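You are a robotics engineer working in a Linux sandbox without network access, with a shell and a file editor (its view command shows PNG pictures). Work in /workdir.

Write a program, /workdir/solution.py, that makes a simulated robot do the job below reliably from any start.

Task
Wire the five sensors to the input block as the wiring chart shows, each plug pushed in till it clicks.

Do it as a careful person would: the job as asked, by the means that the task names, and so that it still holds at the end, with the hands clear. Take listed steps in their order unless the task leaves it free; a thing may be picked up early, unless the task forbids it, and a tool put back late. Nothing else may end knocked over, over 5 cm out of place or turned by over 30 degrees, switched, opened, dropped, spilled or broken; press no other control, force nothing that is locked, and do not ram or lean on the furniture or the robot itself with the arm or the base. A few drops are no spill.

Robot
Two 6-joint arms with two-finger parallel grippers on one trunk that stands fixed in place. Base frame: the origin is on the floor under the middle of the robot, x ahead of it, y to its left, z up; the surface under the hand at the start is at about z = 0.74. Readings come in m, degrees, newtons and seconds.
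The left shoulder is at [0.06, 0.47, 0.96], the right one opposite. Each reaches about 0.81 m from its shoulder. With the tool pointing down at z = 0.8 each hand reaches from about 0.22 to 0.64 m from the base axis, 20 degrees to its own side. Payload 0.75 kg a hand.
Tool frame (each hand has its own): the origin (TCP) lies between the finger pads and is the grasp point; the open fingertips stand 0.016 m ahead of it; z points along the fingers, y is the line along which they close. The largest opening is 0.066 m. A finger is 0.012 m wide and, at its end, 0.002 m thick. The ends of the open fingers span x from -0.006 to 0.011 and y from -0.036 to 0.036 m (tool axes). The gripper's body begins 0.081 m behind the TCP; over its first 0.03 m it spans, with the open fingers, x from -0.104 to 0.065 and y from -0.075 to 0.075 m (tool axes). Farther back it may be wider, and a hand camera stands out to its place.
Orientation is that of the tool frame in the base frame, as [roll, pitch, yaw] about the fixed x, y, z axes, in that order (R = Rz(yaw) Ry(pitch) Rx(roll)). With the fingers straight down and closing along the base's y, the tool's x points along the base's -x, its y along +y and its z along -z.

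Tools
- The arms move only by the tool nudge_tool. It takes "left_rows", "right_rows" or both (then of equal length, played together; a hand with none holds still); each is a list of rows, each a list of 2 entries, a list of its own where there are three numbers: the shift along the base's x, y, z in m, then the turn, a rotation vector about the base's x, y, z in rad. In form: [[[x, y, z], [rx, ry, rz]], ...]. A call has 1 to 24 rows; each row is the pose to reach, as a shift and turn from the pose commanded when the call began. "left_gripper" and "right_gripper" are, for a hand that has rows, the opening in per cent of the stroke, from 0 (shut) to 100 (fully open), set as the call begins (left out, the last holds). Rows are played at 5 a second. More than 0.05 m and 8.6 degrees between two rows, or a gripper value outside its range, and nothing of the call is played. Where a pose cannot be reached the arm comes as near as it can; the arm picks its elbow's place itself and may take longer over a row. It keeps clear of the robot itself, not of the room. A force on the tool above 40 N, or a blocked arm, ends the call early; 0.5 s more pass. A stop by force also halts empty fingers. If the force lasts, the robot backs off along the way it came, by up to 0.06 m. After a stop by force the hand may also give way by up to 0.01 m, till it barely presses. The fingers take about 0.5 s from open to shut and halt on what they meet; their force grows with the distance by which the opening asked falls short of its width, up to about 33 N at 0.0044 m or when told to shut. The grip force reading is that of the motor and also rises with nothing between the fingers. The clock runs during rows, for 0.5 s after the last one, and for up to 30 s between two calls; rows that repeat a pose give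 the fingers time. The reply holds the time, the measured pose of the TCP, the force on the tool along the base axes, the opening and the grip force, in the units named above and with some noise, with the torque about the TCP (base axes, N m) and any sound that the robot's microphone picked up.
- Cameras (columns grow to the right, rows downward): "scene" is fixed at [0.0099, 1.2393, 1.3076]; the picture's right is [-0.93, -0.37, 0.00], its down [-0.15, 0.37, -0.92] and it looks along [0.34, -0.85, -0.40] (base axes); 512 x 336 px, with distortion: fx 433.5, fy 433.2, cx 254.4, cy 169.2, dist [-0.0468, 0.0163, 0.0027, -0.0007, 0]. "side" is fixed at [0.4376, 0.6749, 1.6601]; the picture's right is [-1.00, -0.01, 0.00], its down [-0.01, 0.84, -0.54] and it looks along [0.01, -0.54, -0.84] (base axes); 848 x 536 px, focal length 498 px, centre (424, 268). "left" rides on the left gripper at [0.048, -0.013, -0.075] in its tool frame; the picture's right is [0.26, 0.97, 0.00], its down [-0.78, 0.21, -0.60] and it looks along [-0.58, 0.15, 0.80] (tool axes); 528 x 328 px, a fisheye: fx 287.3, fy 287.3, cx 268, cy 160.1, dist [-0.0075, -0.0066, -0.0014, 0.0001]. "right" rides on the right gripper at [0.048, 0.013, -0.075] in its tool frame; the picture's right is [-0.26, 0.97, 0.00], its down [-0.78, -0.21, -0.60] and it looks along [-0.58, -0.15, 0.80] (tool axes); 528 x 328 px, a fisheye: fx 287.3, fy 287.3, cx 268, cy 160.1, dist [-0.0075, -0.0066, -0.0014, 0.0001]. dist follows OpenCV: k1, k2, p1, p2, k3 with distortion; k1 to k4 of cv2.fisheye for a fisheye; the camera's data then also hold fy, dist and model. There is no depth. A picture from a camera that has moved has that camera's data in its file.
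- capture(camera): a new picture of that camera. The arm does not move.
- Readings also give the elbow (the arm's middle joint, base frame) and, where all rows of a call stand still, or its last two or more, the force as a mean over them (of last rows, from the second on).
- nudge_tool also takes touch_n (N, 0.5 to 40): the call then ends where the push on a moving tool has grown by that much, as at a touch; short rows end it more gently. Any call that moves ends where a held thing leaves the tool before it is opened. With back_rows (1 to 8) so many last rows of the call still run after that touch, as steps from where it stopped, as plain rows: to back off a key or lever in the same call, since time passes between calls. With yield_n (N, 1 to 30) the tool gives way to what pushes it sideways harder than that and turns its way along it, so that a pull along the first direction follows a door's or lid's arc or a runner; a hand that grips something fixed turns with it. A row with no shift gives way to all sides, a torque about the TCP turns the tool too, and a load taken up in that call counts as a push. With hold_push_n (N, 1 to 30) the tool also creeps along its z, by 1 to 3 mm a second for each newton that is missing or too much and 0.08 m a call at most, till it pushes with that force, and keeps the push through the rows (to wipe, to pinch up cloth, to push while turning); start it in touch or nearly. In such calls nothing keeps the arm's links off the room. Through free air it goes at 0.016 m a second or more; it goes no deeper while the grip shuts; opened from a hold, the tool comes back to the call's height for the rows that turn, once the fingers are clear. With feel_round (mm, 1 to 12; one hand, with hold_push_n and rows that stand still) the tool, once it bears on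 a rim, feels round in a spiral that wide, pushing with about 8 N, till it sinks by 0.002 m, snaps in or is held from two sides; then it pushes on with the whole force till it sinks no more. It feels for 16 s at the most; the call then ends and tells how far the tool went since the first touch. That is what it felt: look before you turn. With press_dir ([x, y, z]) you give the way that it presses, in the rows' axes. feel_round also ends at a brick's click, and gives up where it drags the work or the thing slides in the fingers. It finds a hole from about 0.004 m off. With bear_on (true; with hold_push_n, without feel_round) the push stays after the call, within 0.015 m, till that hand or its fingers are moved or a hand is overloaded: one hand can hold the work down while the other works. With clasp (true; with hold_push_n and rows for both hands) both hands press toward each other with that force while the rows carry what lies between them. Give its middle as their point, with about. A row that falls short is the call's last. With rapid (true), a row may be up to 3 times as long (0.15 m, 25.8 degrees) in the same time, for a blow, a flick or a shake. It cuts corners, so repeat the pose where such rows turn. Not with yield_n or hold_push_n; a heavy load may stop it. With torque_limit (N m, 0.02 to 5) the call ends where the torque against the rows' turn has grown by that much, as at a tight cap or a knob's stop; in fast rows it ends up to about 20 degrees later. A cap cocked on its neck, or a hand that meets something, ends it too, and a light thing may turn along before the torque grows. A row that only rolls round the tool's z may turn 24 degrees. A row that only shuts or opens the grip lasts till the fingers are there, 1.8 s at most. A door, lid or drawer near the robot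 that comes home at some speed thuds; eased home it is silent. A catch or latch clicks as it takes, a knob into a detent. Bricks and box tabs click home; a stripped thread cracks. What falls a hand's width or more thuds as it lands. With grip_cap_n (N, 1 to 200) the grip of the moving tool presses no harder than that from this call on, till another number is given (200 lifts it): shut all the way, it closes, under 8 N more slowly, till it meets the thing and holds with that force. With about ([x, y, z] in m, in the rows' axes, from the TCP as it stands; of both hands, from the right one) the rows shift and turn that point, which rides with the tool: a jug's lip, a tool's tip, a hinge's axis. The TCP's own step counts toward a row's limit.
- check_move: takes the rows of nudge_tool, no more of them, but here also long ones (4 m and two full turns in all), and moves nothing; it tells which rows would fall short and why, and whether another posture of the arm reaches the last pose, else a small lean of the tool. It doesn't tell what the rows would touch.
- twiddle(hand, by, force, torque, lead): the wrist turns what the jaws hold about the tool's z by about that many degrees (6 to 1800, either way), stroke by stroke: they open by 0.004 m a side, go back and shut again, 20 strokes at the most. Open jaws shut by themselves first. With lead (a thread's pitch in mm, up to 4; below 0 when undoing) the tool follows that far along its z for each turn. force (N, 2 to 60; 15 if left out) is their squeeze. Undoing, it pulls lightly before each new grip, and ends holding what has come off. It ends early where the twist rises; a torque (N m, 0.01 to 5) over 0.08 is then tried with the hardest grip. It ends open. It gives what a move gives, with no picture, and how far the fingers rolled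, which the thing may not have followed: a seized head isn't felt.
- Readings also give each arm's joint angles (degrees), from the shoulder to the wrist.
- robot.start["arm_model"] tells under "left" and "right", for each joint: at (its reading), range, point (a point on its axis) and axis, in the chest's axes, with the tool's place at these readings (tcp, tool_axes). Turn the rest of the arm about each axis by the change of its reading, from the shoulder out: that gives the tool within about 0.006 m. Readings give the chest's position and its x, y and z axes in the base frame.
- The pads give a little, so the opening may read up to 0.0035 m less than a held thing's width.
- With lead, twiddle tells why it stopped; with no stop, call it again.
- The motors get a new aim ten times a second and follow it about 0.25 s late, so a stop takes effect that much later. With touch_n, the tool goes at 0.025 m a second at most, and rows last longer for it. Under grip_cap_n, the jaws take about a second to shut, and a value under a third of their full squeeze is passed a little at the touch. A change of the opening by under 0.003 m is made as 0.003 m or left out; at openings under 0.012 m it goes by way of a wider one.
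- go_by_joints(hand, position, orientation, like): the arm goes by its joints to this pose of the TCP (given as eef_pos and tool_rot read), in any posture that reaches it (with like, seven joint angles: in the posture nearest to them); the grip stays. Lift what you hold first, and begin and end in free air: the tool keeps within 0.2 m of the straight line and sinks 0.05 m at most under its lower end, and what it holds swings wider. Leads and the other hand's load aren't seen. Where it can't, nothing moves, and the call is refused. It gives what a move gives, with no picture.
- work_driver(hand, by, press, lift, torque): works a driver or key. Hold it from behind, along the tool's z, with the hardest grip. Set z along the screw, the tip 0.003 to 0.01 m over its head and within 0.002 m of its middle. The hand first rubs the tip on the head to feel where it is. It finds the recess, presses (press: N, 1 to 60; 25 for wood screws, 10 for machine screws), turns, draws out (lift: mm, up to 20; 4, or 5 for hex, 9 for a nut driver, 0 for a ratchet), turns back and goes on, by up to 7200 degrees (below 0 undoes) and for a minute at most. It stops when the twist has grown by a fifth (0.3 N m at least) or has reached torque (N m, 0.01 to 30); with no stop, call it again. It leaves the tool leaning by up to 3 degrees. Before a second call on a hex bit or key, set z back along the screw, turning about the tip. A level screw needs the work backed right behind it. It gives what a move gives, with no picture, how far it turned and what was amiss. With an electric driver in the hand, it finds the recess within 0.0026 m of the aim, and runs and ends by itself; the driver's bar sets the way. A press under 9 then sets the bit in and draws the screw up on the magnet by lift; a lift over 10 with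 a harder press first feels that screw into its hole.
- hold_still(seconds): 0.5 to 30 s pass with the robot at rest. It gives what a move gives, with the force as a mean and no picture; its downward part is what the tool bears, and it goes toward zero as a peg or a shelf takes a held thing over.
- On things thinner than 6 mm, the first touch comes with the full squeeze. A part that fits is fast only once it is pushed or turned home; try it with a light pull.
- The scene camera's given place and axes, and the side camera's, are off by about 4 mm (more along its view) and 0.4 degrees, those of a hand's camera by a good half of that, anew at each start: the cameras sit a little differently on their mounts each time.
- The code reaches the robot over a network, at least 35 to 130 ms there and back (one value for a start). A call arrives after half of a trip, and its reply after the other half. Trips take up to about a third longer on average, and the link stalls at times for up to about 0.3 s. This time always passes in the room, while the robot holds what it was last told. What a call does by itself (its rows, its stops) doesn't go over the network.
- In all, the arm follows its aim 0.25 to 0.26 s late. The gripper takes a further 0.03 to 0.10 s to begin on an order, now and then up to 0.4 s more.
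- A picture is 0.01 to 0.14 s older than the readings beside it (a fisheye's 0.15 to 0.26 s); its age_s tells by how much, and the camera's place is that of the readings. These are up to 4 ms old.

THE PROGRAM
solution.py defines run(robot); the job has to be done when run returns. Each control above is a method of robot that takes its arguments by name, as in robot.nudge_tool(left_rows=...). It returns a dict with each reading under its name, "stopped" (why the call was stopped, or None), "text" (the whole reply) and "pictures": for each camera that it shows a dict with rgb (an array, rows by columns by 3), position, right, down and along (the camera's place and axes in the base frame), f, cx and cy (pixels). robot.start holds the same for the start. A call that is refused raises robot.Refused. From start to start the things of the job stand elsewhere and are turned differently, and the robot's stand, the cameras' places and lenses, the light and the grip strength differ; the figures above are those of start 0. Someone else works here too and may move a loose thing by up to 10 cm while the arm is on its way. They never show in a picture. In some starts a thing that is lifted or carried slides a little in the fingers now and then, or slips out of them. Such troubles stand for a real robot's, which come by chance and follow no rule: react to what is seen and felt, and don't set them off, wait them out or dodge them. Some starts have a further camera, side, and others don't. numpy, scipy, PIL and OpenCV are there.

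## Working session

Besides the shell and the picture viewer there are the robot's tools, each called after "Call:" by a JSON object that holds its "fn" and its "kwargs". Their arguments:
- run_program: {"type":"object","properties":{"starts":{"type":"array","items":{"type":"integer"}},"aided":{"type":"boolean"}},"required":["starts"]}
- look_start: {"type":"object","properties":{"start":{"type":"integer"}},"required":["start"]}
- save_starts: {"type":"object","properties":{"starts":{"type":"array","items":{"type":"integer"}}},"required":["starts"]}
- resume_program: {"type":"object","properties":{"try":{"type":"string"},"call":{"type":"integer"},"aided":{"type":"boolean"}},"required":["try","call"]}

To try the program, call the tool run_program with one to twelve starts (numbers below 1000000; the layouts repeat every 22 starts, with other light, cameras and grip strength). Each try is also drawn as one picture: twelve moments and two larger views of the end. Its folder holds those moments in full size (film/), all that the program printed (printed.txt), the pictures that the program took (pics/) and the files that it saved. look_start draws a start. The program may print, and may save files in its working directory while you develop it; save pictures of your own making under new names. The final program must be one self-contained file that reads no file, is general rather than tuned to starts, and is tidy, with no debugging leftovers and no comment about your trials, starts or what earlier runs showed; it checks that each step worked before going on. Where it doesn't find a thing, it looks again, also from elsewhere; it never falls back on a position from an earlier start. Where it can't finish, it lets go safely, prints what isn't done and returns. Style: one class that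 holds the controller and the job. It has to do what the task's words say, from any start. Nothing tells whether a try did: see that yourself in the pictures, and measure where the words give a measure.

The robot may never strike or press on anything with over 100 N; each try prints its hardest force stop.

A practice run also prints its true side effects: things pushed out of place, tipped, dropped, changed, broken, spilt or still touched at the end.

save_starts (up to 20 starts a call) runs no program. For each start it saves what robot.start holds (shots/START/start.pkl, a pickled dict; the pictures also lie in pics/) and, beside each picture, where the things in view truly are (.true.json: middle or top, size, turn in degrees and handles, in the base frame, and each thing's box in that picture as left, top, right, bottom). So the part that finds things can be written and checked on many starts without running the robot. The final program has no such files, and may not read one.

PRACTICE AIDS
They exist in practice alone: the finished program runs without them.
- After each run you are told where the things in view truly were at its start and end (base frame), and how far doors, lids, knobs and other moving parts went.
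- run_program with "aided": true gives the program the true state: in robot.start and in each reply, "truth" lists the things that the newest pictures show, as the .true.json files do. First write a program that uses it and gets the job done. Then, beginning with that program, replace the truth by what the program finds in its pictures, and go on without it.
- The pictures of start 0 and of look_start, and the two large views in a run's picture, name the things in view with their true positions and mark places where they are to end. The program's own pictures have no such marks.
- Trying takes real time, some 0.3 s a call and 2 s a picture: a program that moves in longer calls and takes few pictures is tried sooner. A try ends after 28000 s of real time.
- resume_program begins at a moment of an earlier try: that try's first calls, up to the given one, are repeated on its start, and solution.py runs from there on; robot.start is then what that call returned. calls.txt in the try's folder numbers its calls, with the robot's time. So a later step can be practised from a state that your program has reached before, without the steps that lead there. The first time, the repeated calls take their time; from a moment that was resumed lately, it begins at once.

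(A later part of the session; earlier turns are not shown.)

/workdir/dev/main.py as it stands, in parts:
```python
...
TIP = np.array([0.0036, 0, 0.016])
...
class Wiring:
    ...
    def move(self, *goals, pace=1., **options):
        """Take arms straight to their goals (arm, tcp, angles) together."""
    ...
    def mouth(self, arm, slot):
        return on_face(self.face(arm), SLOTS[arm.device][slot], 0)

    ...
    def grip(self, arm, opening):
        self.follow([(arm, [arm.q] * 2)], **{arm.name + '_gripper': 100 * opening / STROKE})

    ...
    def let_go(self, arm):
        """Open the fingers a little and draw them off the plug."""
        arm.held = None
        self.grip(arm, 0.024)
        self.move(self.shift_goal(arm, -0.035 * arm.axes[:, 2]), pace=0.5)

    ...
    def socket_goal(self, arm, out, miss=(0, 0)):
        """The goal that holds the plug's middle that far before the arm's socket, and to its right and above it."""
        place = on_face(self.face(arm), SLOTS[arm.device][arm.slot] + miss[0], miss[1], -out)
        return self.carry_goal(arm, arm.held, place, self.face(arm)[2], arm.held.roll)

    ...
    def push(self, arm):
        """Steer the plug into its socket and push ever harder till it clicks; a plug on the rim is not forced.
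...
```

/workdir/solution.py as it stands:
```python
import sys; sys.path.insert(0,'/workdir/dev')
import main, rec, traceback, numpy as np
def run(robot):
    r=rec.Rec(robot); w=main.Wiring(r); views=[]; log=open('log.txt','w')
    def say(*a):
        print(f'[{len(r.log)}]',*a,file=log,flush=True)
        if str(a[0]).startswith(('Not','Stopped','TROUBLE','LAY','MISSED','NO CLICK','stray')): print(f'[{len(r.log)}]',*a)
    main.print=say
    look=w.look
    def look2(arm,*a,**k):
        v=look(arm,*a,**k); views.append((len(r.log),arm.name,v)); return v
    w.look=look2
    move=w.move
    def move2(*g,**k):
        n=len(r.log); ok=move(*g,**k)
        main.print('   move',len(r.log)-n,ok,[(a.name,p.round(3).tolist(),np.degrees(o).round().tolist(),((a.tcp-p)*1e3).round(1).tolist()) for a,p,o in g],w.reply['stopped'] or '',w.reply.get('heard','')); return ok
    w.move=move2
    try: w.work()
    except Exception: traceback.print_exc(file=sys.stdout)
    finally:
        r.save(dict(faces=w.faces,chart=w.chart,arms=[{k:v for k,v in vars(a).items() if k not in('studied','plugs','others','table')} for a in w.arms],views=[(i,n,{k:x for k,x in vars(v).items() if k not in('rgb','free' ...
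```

View /workdir/v/a.png

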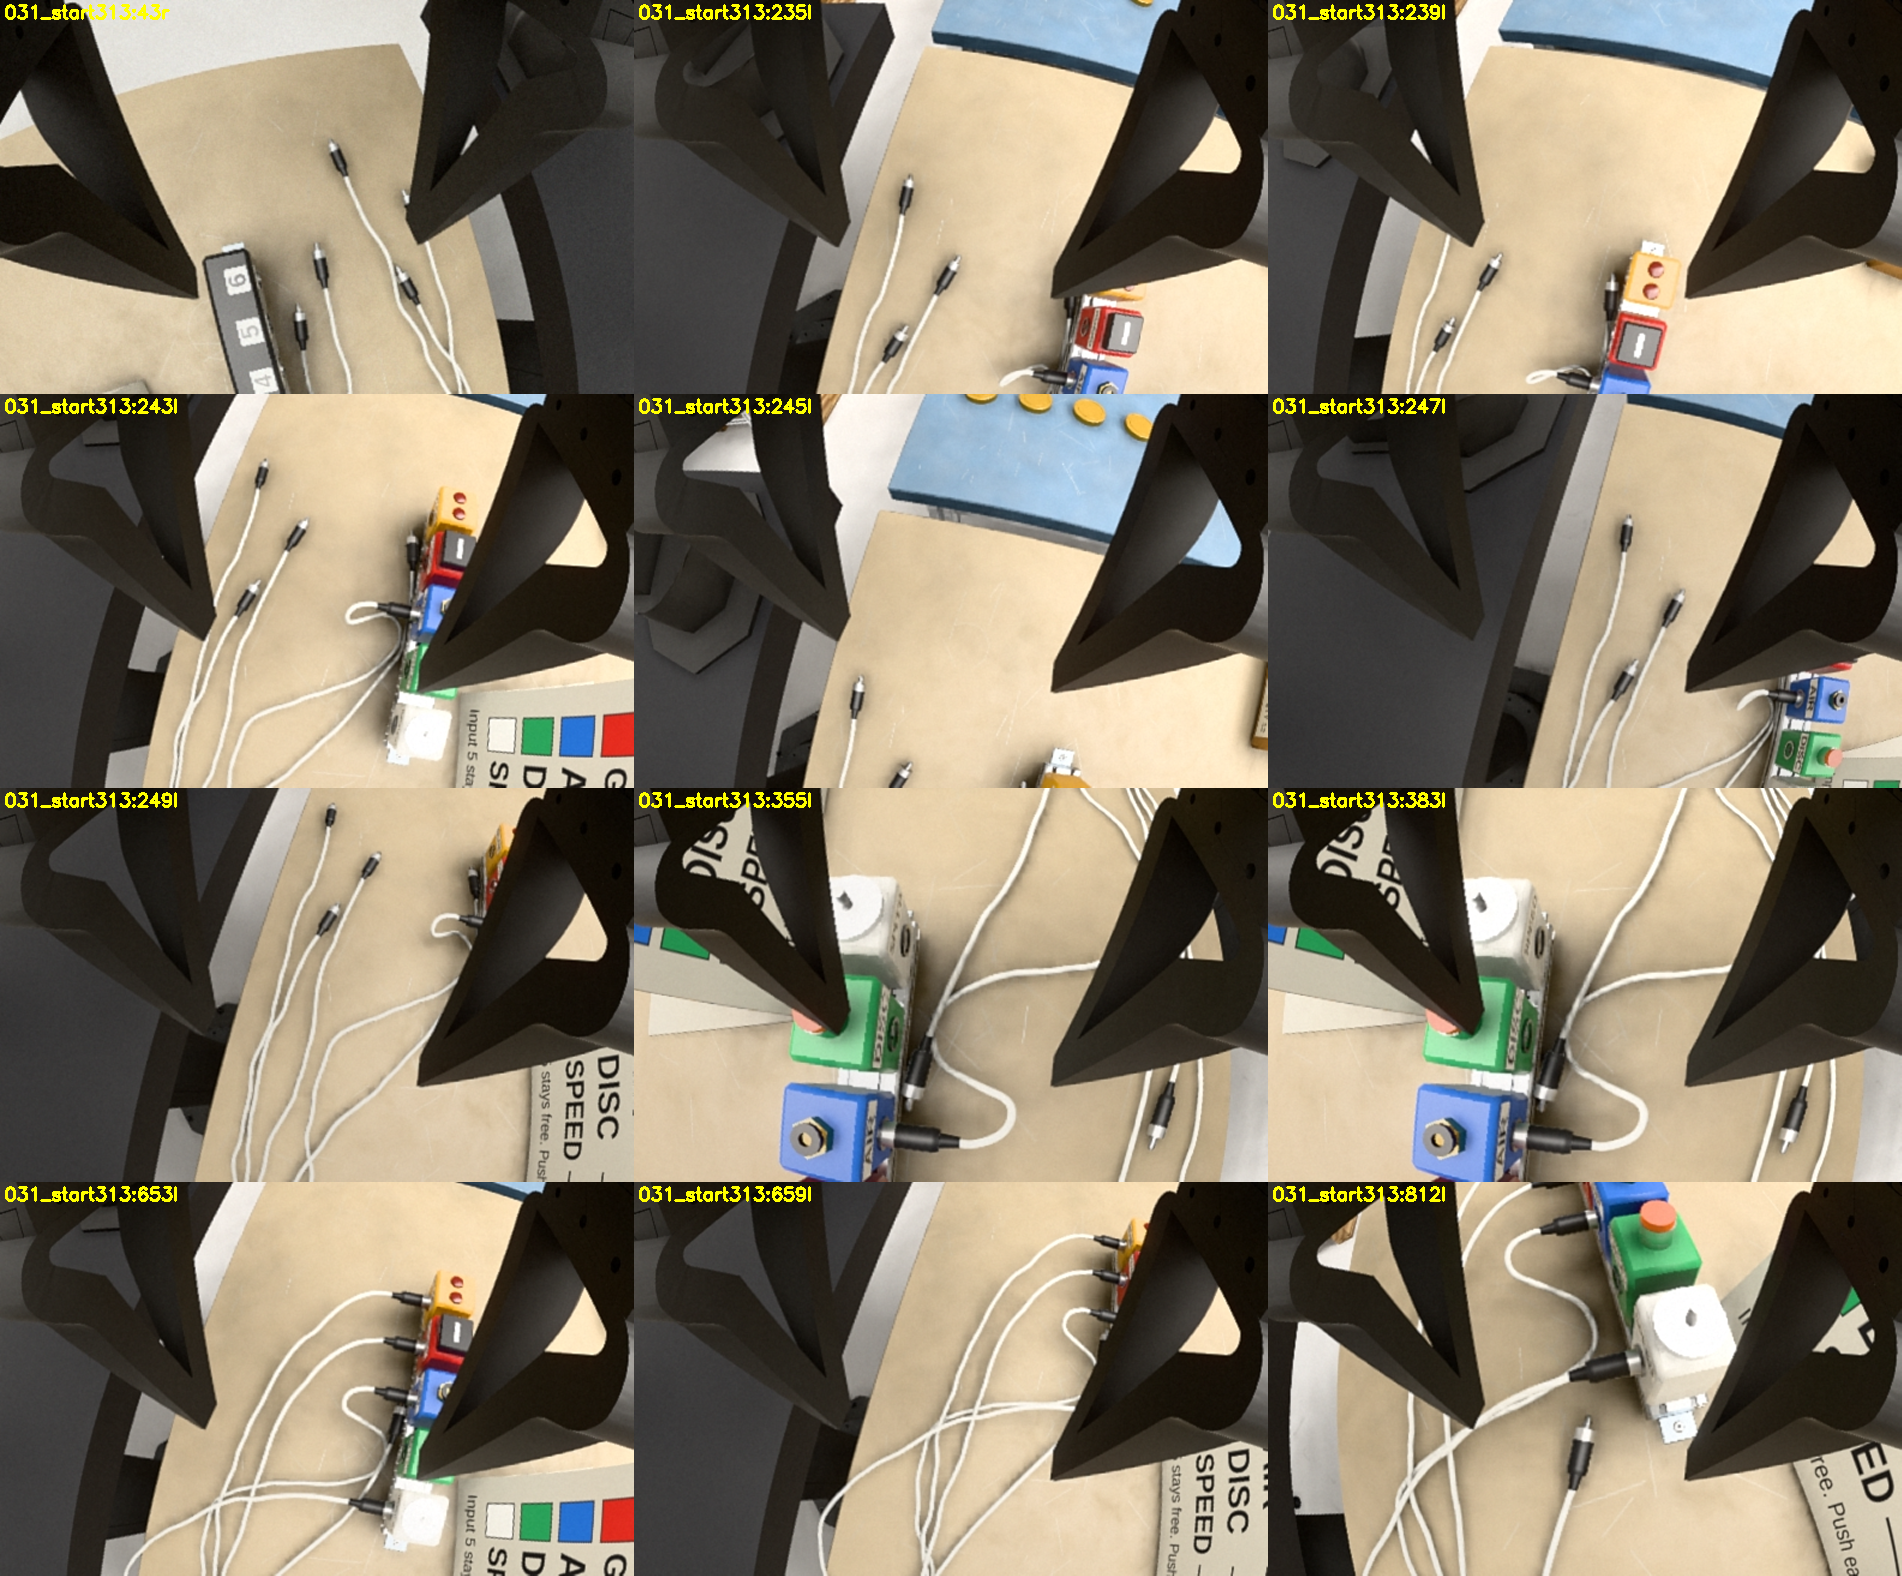

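```bash
cd /workdir; cat dev/resume.py; cat dev/resume.json; cat dev/exp.py | head -40; cat dev/count
```

```text
import sys; sys.path.insert(0,'/workdir/dev')
import main, rec, traceback, numpy as np, pickle, cv2, importlib, json
def run(robot):
    cfg=json.load(open('/workdir/dev/resume.json'))
    old=importlib.import_module(cfg['old']); old.print=lambda *a:None
    d=pickle.load(open('/workdir/runs/'+cfg['run']+'/rec.pkl','rb')); N=int([c for c in cfg['calls']][int(open('/workdir/dev/count').read())]); n0=int(open('/workdir/dev/count').read()); open('/workdir/dev/count','w').write(str(n0+1))
    class Done(BaseException): pass
    class H:
        start=d['start']; Refused=robot.Refused; i=0
        def __getattr__(s,name):
            def call(**kw):
                s.i+=1
                if s.i>N: return getattr(robot,name)(**kw)
                n,k,r=d['log'][s.i-1]; assert n==name,(s.i,n,name)
                r=dict(r); r['pictures']={c:dict(p,rgb=cv2.imdecode(p['rgb'],1)) for c,p in r['pictures'].items()}
                return r
            return call
    h=H(); w=old.Wiring(h); meth=cfg['method']; orig=getattr(w,meth)
    main.print=lambda *a:print(f'[{h.i}]',*a)
    def hook(*a,**k):
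        if h.i<N: return orig(*a,**k)
        assert h.i==N,h.i
        delattr(w,meth); w.__class__=main.Wiring; w.read(w.reply)
        exec(open('/workdir/dev/exp.py').read(),dict(vars(main),w=w,a=a,robot=robot,print=main.print))
        raise Done()
    setattr(w,meth,hook)
    try: w.work()
    except Done: pass
{"old":"main_v7","run":"023_start205","calls":[209,171],"method":"push"}
w.push(*a); w.let_go(*a)
2
```

```bash
cd /workdir; cp dev/main.py dev/main_v9.py; cat > dev/exp.py <<'EOF'
arm=a[0]
def T(tag):
    r=robot.capture(camera=arm.name); t=r.get('truth') or []
    m=w.mouth(arm,arm.slot)
    if tag=='first': print(str(t)[:600])
    items=t if isinstance(t,list) else t.get('things',t)
    for x in items:
        p=x.get('middle') if isinstance(x,dict) else None
        if p is not None and 'plug' in str(x.get('name',x)) and np.linalg.norm(np.array(p)-m)<0.04: print('   TRUTH',tag,{k:v for k,v in x.items() if k!='box'})
note=w.note
def note2(arm,step,*more):
    note(arm,step,*more); T(step)
w.note=note2
T('first')
r=w.push(arm); T('after')
if r!='click':
    w.grip(arm,0.02); T('open')
    arm.held.place=TIP-[0,0,0.007]+0.021*arm.held.axis
    w.move(w.socket_goal(arm,0.03),pace=0.3); T('back')
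    w.grip(arm,0.008); T('closed'); print(arm.gap)
    r=w.push(arm); T('after')
w.let_go(arm); T('end')
EOF
echo '{"old":"main_v9","run":"031_start314","calls":[228],"method":"push"}' > dev/resume.json; echo 0 > dev/count; cp dev/resume.py solution.py
```

```text
(no output)
```

Call:
{"fn": "resume_program", "kwargs": {"try": "031_start314", "call": 228, "aided": true}}

```text
start 314: the program ran to its end; ended at 373 s after 26 calls; force stops 0; side effects: none; picture: runs/032_start314/film.png
truly, at the start (base frame, m): sensor lead middle [0.31, 0.066, 0.743]; sensor plug middle [0.309, 0.4, 0.747], turned 0.0 degrees; sensor plug middle [0.311, -0.269, 0.747], turned -179.0 degrees; sensor lead middle [0.368, 0.121, 0.743]; sensor plug middle [0.372, 0.455, 0.747], turned 180.0 degrees; sensor plug middle [0.365, -0.214, 0.747], turned 180.0 degrees; sensor lead middle [0.415, 0.014, 0.743]; sensor plug middle [0.403, 0.348, 0.747], turned -174.0 degrees; sensor plug middle [0.425, -0.321, 0.747], turned -178.0 degrees; sensor lead middle [0.464, 0.156, 0.743]; sensor plug middle [0.46, 0.49, 0.746], turned 0.0 degrees; sensor plug middle [0.47, -0.179, 0.746], turned -173.0 degrees; sensor lead middle [0.467, 0.004, 0.744]; sensor plug middle [0.45, 0.336, 0.746], turned 0.0 degrees; sensor plug middle [0.498, -0.329, 0.746], turned -177.0 degrees; wiring chart middle [0.665, 0.094, 0.873], turned -92.0 degrees
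truly, at the end (base frame, m): sensor lead middle [0.276, 0.069, 0.742]; sensor plug middle [0.309, 0.393, 0.746], turned 160.0 degrees; sensor plug middle [0.314, -0.26, 0.746], turned 1.0 degrees; sensor lead middle [0.347, 0.046, 0.758]; sensor plug middle [0.499, 0.191, 0.789], turned -64.0 degrees; sensor plug middle [0.499, -0.134, 0.79], turned 44.0 degrees; sensor lead middle [0.412, 0.014, 0.743]; sensor plug middle [0.403, 0.348, 0.747], turned -2.0 degrees; sensor plug middle [0.425, -0.321, 0.747], turned -178.0 degrees; sensor lead middle [0.414, 0.15, 0.759]; sensor plug middle [0.499, 0.399, 0.79], turned 136.0 degrees; sensor plug middle [0.499, -0.092, 0.791], turned 81.0 degrees; sensor lead middle [0.357, 0.102, 0.758]; sensor plug middle [0.5, 0.295, 0.79], turned -87.0 degrees; sensor plug middle [0.5, -0.05, 0.79], turned -89.0 degrees; wiring chart middle [0.665, 0.094, 0.873], turned -92.0 degrees
[228] [{'name': 'sensor lead', 'centre': [0.275, 0.069, 0.742], 'corners': [[0.302, 0.371, 0.746], [0.313, -0.238, 0.746], [0.313, -0.238, 0.746], [0.302, 0.371, 0.746]], 'top_z': 0.746}, {'name': 'sensor plug', 'centre': [0.309, 0.393, 0.746], 'size': [0.014, 0.014, 0.05], 'yaw': 160.0, 'tilt': 90, 'foot_top_z': [0.737, 0.756]}, {'name': 'sensor plug', 'centre': [0.314, -0.26, 0.746], 'size': [0.014, 0.014, 0.05], 'yaw': 1.0, 'tilt': 90, 'foot_top_z': [0.737, 0.756]}, {'name': 'sensor lead', 'centre': [0.338, 0.057, 0.757], 'corners': [[0.299, -0.044, 0.745], [0.455, -0.132, 0.789], [0.477, 0.191, 
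[229] push right 2 0.033   [-35.1   0.3  -0.2] [-0.2 -0.1 -0.2] [-6. -6.  2.]
[230] push right 2 0.0305   [-31.1   0.1   0.5] [-0.3  0.  -0.3] [-7. -7.  0.]
[231] push right 2 0.028   [-28.   -0.3   0.3] [ 0.3  0.  -0.1] [-8. -7.  1.]
[232] push right 2 0   [-23.3  -0.5   0.1] [ 0.1 -0.1 -0.2] [-10.  -8.   2.] [0. 0. 0.] [ 2.  1. -1.]
[233] push right 2 5   [-21.6  -0.4  -0.3] [ 0.1 -0.1 -0.2] [-14.  -8.   3.] [5. 0. 0.] [ 6.  1. -2.]
[234] push right 2 10   [-20.5  -0.9  -0.1] [ 0.1 -0.1 -0.1] [-17.  -5.   2.] [10.  0.  0.] [ 9. -2. -1.]
[235] push right 2 14   [-19.6  -0.7  -0.1] [ 0.1  0.  -0.2] [-24.  -8.  -0.] [14.  0.  0.] [16.  2.  2.]
[236] push right 2 17   [-18.7  -0.6  -0.2] [ 0.1  0.  -0.3] [-22.  -4.   2.] [17.  0.  0.] [14. -2. -0.]
[237] push right 2 20  snap [-15.5  -0.9   0.4] [ 0.3  0.5 -0.1] [-25.  -6.  -1.] [20.  0.  0.] [17. -1.  2.]
[238] push right 2 12   [-14.6  -0.9   0.3] [ 0.4  0.4 -0.2] [-22.  -8.   1.] [12.  0.  0.] [14.  1. -0.]
[239] try right [-0.8  0.2] [-0.1  0.3 28. ] click 0.0147 20
```

```bash
cd /workdir; cat > dev/exp.py <<'EOF'
arm=w.right
def T(tag):
    r=robot.capture(camera=arm.name); t=r.get('truth') or []
    m=w.mouth(arm,arm.slot)
    for x in t:
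        if 'plug' in x['name'] and np.linalg.norm(np.array(x['centre'])-m)<0.04: print('   TRUTH',tag,x['centre'],x.get('tilt'),x.get('foot_top_z'),x['yaw'])
note=w.note
def note2(arm,step,*more):
    note(arm,step,*more); T(step)
w.note=note2
T('first')
w.grip(arm,0.02); T('open')
arm.held.place=TIP-[0,0,0.007]+0.021*arm.held.axis
w.move(w.socket_goal(arm,0.03),pace=0.3); T('back')
w.grip(arm,0.008); T('closed'); print(arm.gap)
r=w.push(arm); T('after')
w.let_go(arm); T('end')
EOF
echo '{"old":"main_v9","run":"031_start314","calls":[241],"method":"move"}' > dev/resume.json; echo 0 > dev/count
```

```text
(no output)
```

Call:
{"fn": "resume_program", "kwargs": {"try": "031_start314", "call": 241, "aided": true}}

```text
start 314: the program ran to its end; ended at 392 s after 26 calls; force stops 0; side effects: none; picture: runs/033_start314/film.png
truly, at the start (base frame, m): sensor lead middle [0.31, 0.066, 0.743]; sensor plug middle [0.309, 0.4, 0.747], turned 0.0 degrees; sensor plug middle [0.311, -0.269, 0.747], turned -179.0 degrees; sensor lead middle [0.368, 0.121, 0.743]; sensor plug middle [0.372, 0.455, 0.747], turned 180.0 degrees; sensor plug middle [0.365, -0.214, 0.747], turned 180.0 degrees; sensor lead middle [0.415, 0.014, 0.743]; sensor plug middle [0.403, 0.348, 0.747], turned -174.0 degrees; sensor plug middle [0.425, -0.321, 0.747], turned -178.0 degrees; sensor lead middle [0.464, 0.156, 0.743]; sensor plug middle [0.46, 0.49, 0.746], turned 0.0 degrees; sensor plug middle [0.47, -0.179, 0.746], turned -173.0 degrees; sensor lead middle [0.467, 0.004, 0.744]; sensor plug middle [0.45, 0.336, 0.746], turned 0.0 degrees; sensor plug middle [0.498, -0.329, 0.746], turned -177.0 degrees; wiring chart middle [0.665, 0.094, 0.873],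 turned -92.0 degrees
truly, at the end (base frame, m): sensor lead middle [0.276, 0.069, 0.742]; sensor plug middle [0.309, 0.393, 0.746], turned 160.0 degrees; sensor plug middle [0.314, -0.26, 0.746], turned 1.0 degrees; sensor lead middle [0.346, 0.046, 0.759]; sensor plug middle [0.499, 0.191, 0.789], turned -66.0 degrees; sensor plug middle [0.498, -0.133, 0.791], turned 40.0 degrees; sensor lead middle [0.412, 0.014, 0.743]; sensor plug middle [0.403, 0.348, 0.747], turned -2.0 degrees; sensor plug middle [0.425, -0.321, 0.747], turned -178.0 degrees; sensor lead middle [0.414, 0.15, 0.759]; sensor plug middle [0.499, 0.399, 0.79], turned 136.0 degrees; sensor plug middle [0.499, -0.092, 0.791], turned 81.0 degrees; sensor lead middle [0.357, 0.102, 0.758]; sensor plug middle [0.5, 0.295, 0.79], turned -87.0 degrees; sensor plug middle [0.5, -0.05, 0.79], turned -89.0 degrees; wiring chart middle [0.665, 0.094, 0.873], turned -92.0 degrees
[241]    TRUTH first [0.498, -0.134, 0.791] 87 [0.783, 0.8] 39.0
[241]    TRUTH first [0.499, -0.092, 0.791] 87 [0.781, 0.801] 81.0
[242]    TRUTH open [0.498, -0.134, 0.791] 87 [0.783, 0.8] 39.0
[242]    TRUTH open [0.499, -0.092, 0.791] 87 [0.781, 0.801] 81.0
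[243]    TRUTH back [0.498, -0.134, 0.791] 87 [0.783, 0.799] 45.0
[243]    TRUTH back [0.499, -0.092, 0.791] 87 [0.781, 0.801] 81.0
[244]    TRUTH closed [0.498, -0.134, 0.791] 88 [0.783, 0.799] 46.0
[244]    TRUTH closed [0.499, -0.092, 0.791] 87 [0.781, 0.801] 81.0
[244] 0.0072
[245] push right 2 0.033   [-31.5  -1.1  -3.9] [-0.2 -0.4 -0.2] [ 5.  4. -2.]
[245]    TRUTH 0.033 [0.498, -0.134, 0.791] 88 [0.783, 0.799] 47.0
[245]    TRUTH 0.033 [0.499, -0.092, 0.791] 87 [0.781, 0.801] 81.0
[246] push right 2 0.0305   [-32.   -1.8  -3.6] [-0.3 -0.6 -0.4] [-1. -2. -2.]
[246]    TRUTH 0.0305 [0.498, -0.134, 0.791] 88 [0.783, 0.799] 47.0
[246]    TRUTH 0.0305 [0.499, -0.092, 0.791] 87 [0.781, 0.801] 81.0
[247] push right 2 0.028   [-31.1  -0.2  -1.5] [ 0.3 -0.5 -0.2] [-1. -2. -3.]
[247]    TRUTH 0.028 [0.498, -0.134, 0.791] 88 [0.783, 0.799] 48.0
[247]    TRUTH 0.028 [0.499, -0.092, 0.791] 87 [0.781, 0.801] 81.0
[248] push right 2 0   [-27.5   2.5   3.6] [ 0.  -0.5 -0.1] [-12. -10.   1.] [0. 0. 0.] [10.  7. -4.]
[248]    TRUTH 0 [0.498, -0.133, 0.791] 86 [0.782, 0.8] 32.0
[248]    TRUTH 0 [0.499, -0.092, 0.791] 87 [0.781, 0.801] 81.0
[249] push right 2 5   [-27.4   3.5   3.4] [-0.1 -0.4  0.1] [-16.  -8.   0.] [5. 0. 0.] [14.  5. -3.]
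[249]    TRUTH 5 [0.498, -0.133, 0.791] 86 [0.782, 0.8] 31.0
[249]    TRUTH 5 [0.499, -0.092, 0.791] 87 [0.781, 0.801] 81.0
[250] push right 2 10   [-27.3   3.6   3.4] [-0.1 -0.4  0.1] [-18.  -4.   3.] [10.  0.  0.] [16.  2. -6.]
[250]    TRUTH 10 [0.498, -0.133, 0.791] 86 [0.782, 0.8] 31.0
[250]    TRUTH 10 [0.499, -0.092, 0.791] 87 [0.781, 0.801] 81.0
[251] push right 2 14   [-27.2   3.6   3.7] [-0.1 -0.4  0.1] [-27. -11.  -1.] [14.  0.  0.] [26.  8. -2.]
[251]    TRUTH 14 [0.498, -0.133, 0.791] 86 [0.782, 0.801] 29.0
[251]    TRUTH 14 [0.499, -0.092, 0.791] 87 [0.781, 0.801] 81.0
[252] try right [-0.8  0.2] [-0.3 -1.5 31.1] rim 0.0276 14
[252]    TRUTH after [0.498, -0.133, 0.791] 86 [0.782, 0.8] 32.0
[252]    TRUTH after [0.499, -0.092, 0.791] 87 [0.781, 0.801] 81.0
[254]    TRUTH end [0.498, -0.133, 0.791] 87 [0.783, 0.799] 40.0
[254]    TRUTH end [0.499, -0.092, 0.791] 87 [0.781, 0.801] 81.0
```

```bash
cd /workdir; ls; wc -l dev/main.py; cat build.sh; cat dev/resume.py; cat dev/resume.json; cat dev/exp.py
```

```text
__pycache__
build.sh
dev
lg.sh
mont.py
pics
runs
shots
show.py
solution.py
start0
sum.sh
v
1364 dev/main.py
#!/bin/bash
grep -v '# dev$' /workdir/dev/main.py > /workdir/solution.py
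python3 -m py_compile /workdir/solution.py && awk 'length>120 {print "long", FNR}' /workdir/solution.py; wc -l /workdir/solution.py; grep -n 'print(' /workdir/solution.py
import sys; sys.path.insert(0,'/workdir/dev')
import main, rec, traceback, numpy as np, pickle, cv2, importlib, json
def run(robot):
    cfg=json.load(open('/workdir/dev/resume.json'))
    old=importlib.import_module(cfg['old']); old.print=lambda *a:None
    d=pickle.load(open('/workdir/runs/'+cfg['run']+'/rec.pkl','rb')); N=int([c for c in cfg['calls']][int(open('/workdir/dev/count').read())]); n0=int(open('/workdir/dev/count').read()); open('/workdir/dev/count','w').write(str(n0+1))
    class Done(BaseException): pass
    class H:
        start=d['start']; Refused=robot.Refused; i=0
        def __getattr__(s,name):
            def call(**kw):
                s.i+=1
                if s.i>N: return getattr(robot,name)(**kw)
                n,k,r=d['log'][s.i-1]; assert n==name,(s.i,n,name)
                r=dict(r); r['pictures']={c:dict(p,rgb=cv2.imdecode(p['rgb'],1)) for c,p in r['pictures'].items()}
                return r
            return call
    h=H(); w=old.Wiring(h); meth=cfg['method']; orig=getattr(w,meth)
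    main.print=lambda *a:print(f'[{h.i}]',*a)
    def hook(*a,**k):
        if h.i<N: return orig(*a,**k)
        assert h.i==N,h.i
        delattr(w,meth); w.__class__=main.Wiring; w.read(w.reply)
        exec(open('/workdir/dev/exp.py').read(),dict(vars(main),w=w,a=a,robot=robot,print=main.print))
        raise Done()
    setattr(w,meth,hook)
    try: w.work()
    except Done: pass
{"old":"main_v9","run":"031_start314","calls":[241],"method":"move"}
arm=w.right
def T(tag):
    r=robot.capture(camera=arm.name); t=r.get('truth') or []
    m=w.mouth(arm,arm.slot)
    for x in t:
        if 'plug' in x['name'] and np.linalg.norm(np.array(x['centre'])-m)<0.04: print('   TRUTH',tag,x['centre'],x.get('tilt'),x.get('foot_top_z'),x['yaw'])
note=w.note
def note2(arm,step,*more):
    note(arm,step,*more); T(step)
w.note=note2
T('first')
w.grip(arm,0.02); T('open')
arm.held.place=TIP-[0,0,0.007]+0.021*arm.held.axis
w.move(w.socket_goal(arm,0.03),pace=0.3); T('back')
w.grip(arm,0.008); T('closed'); print(arm.gap)
r=w.push(arm); T('after')
w.let_go(arm); T('end')
```

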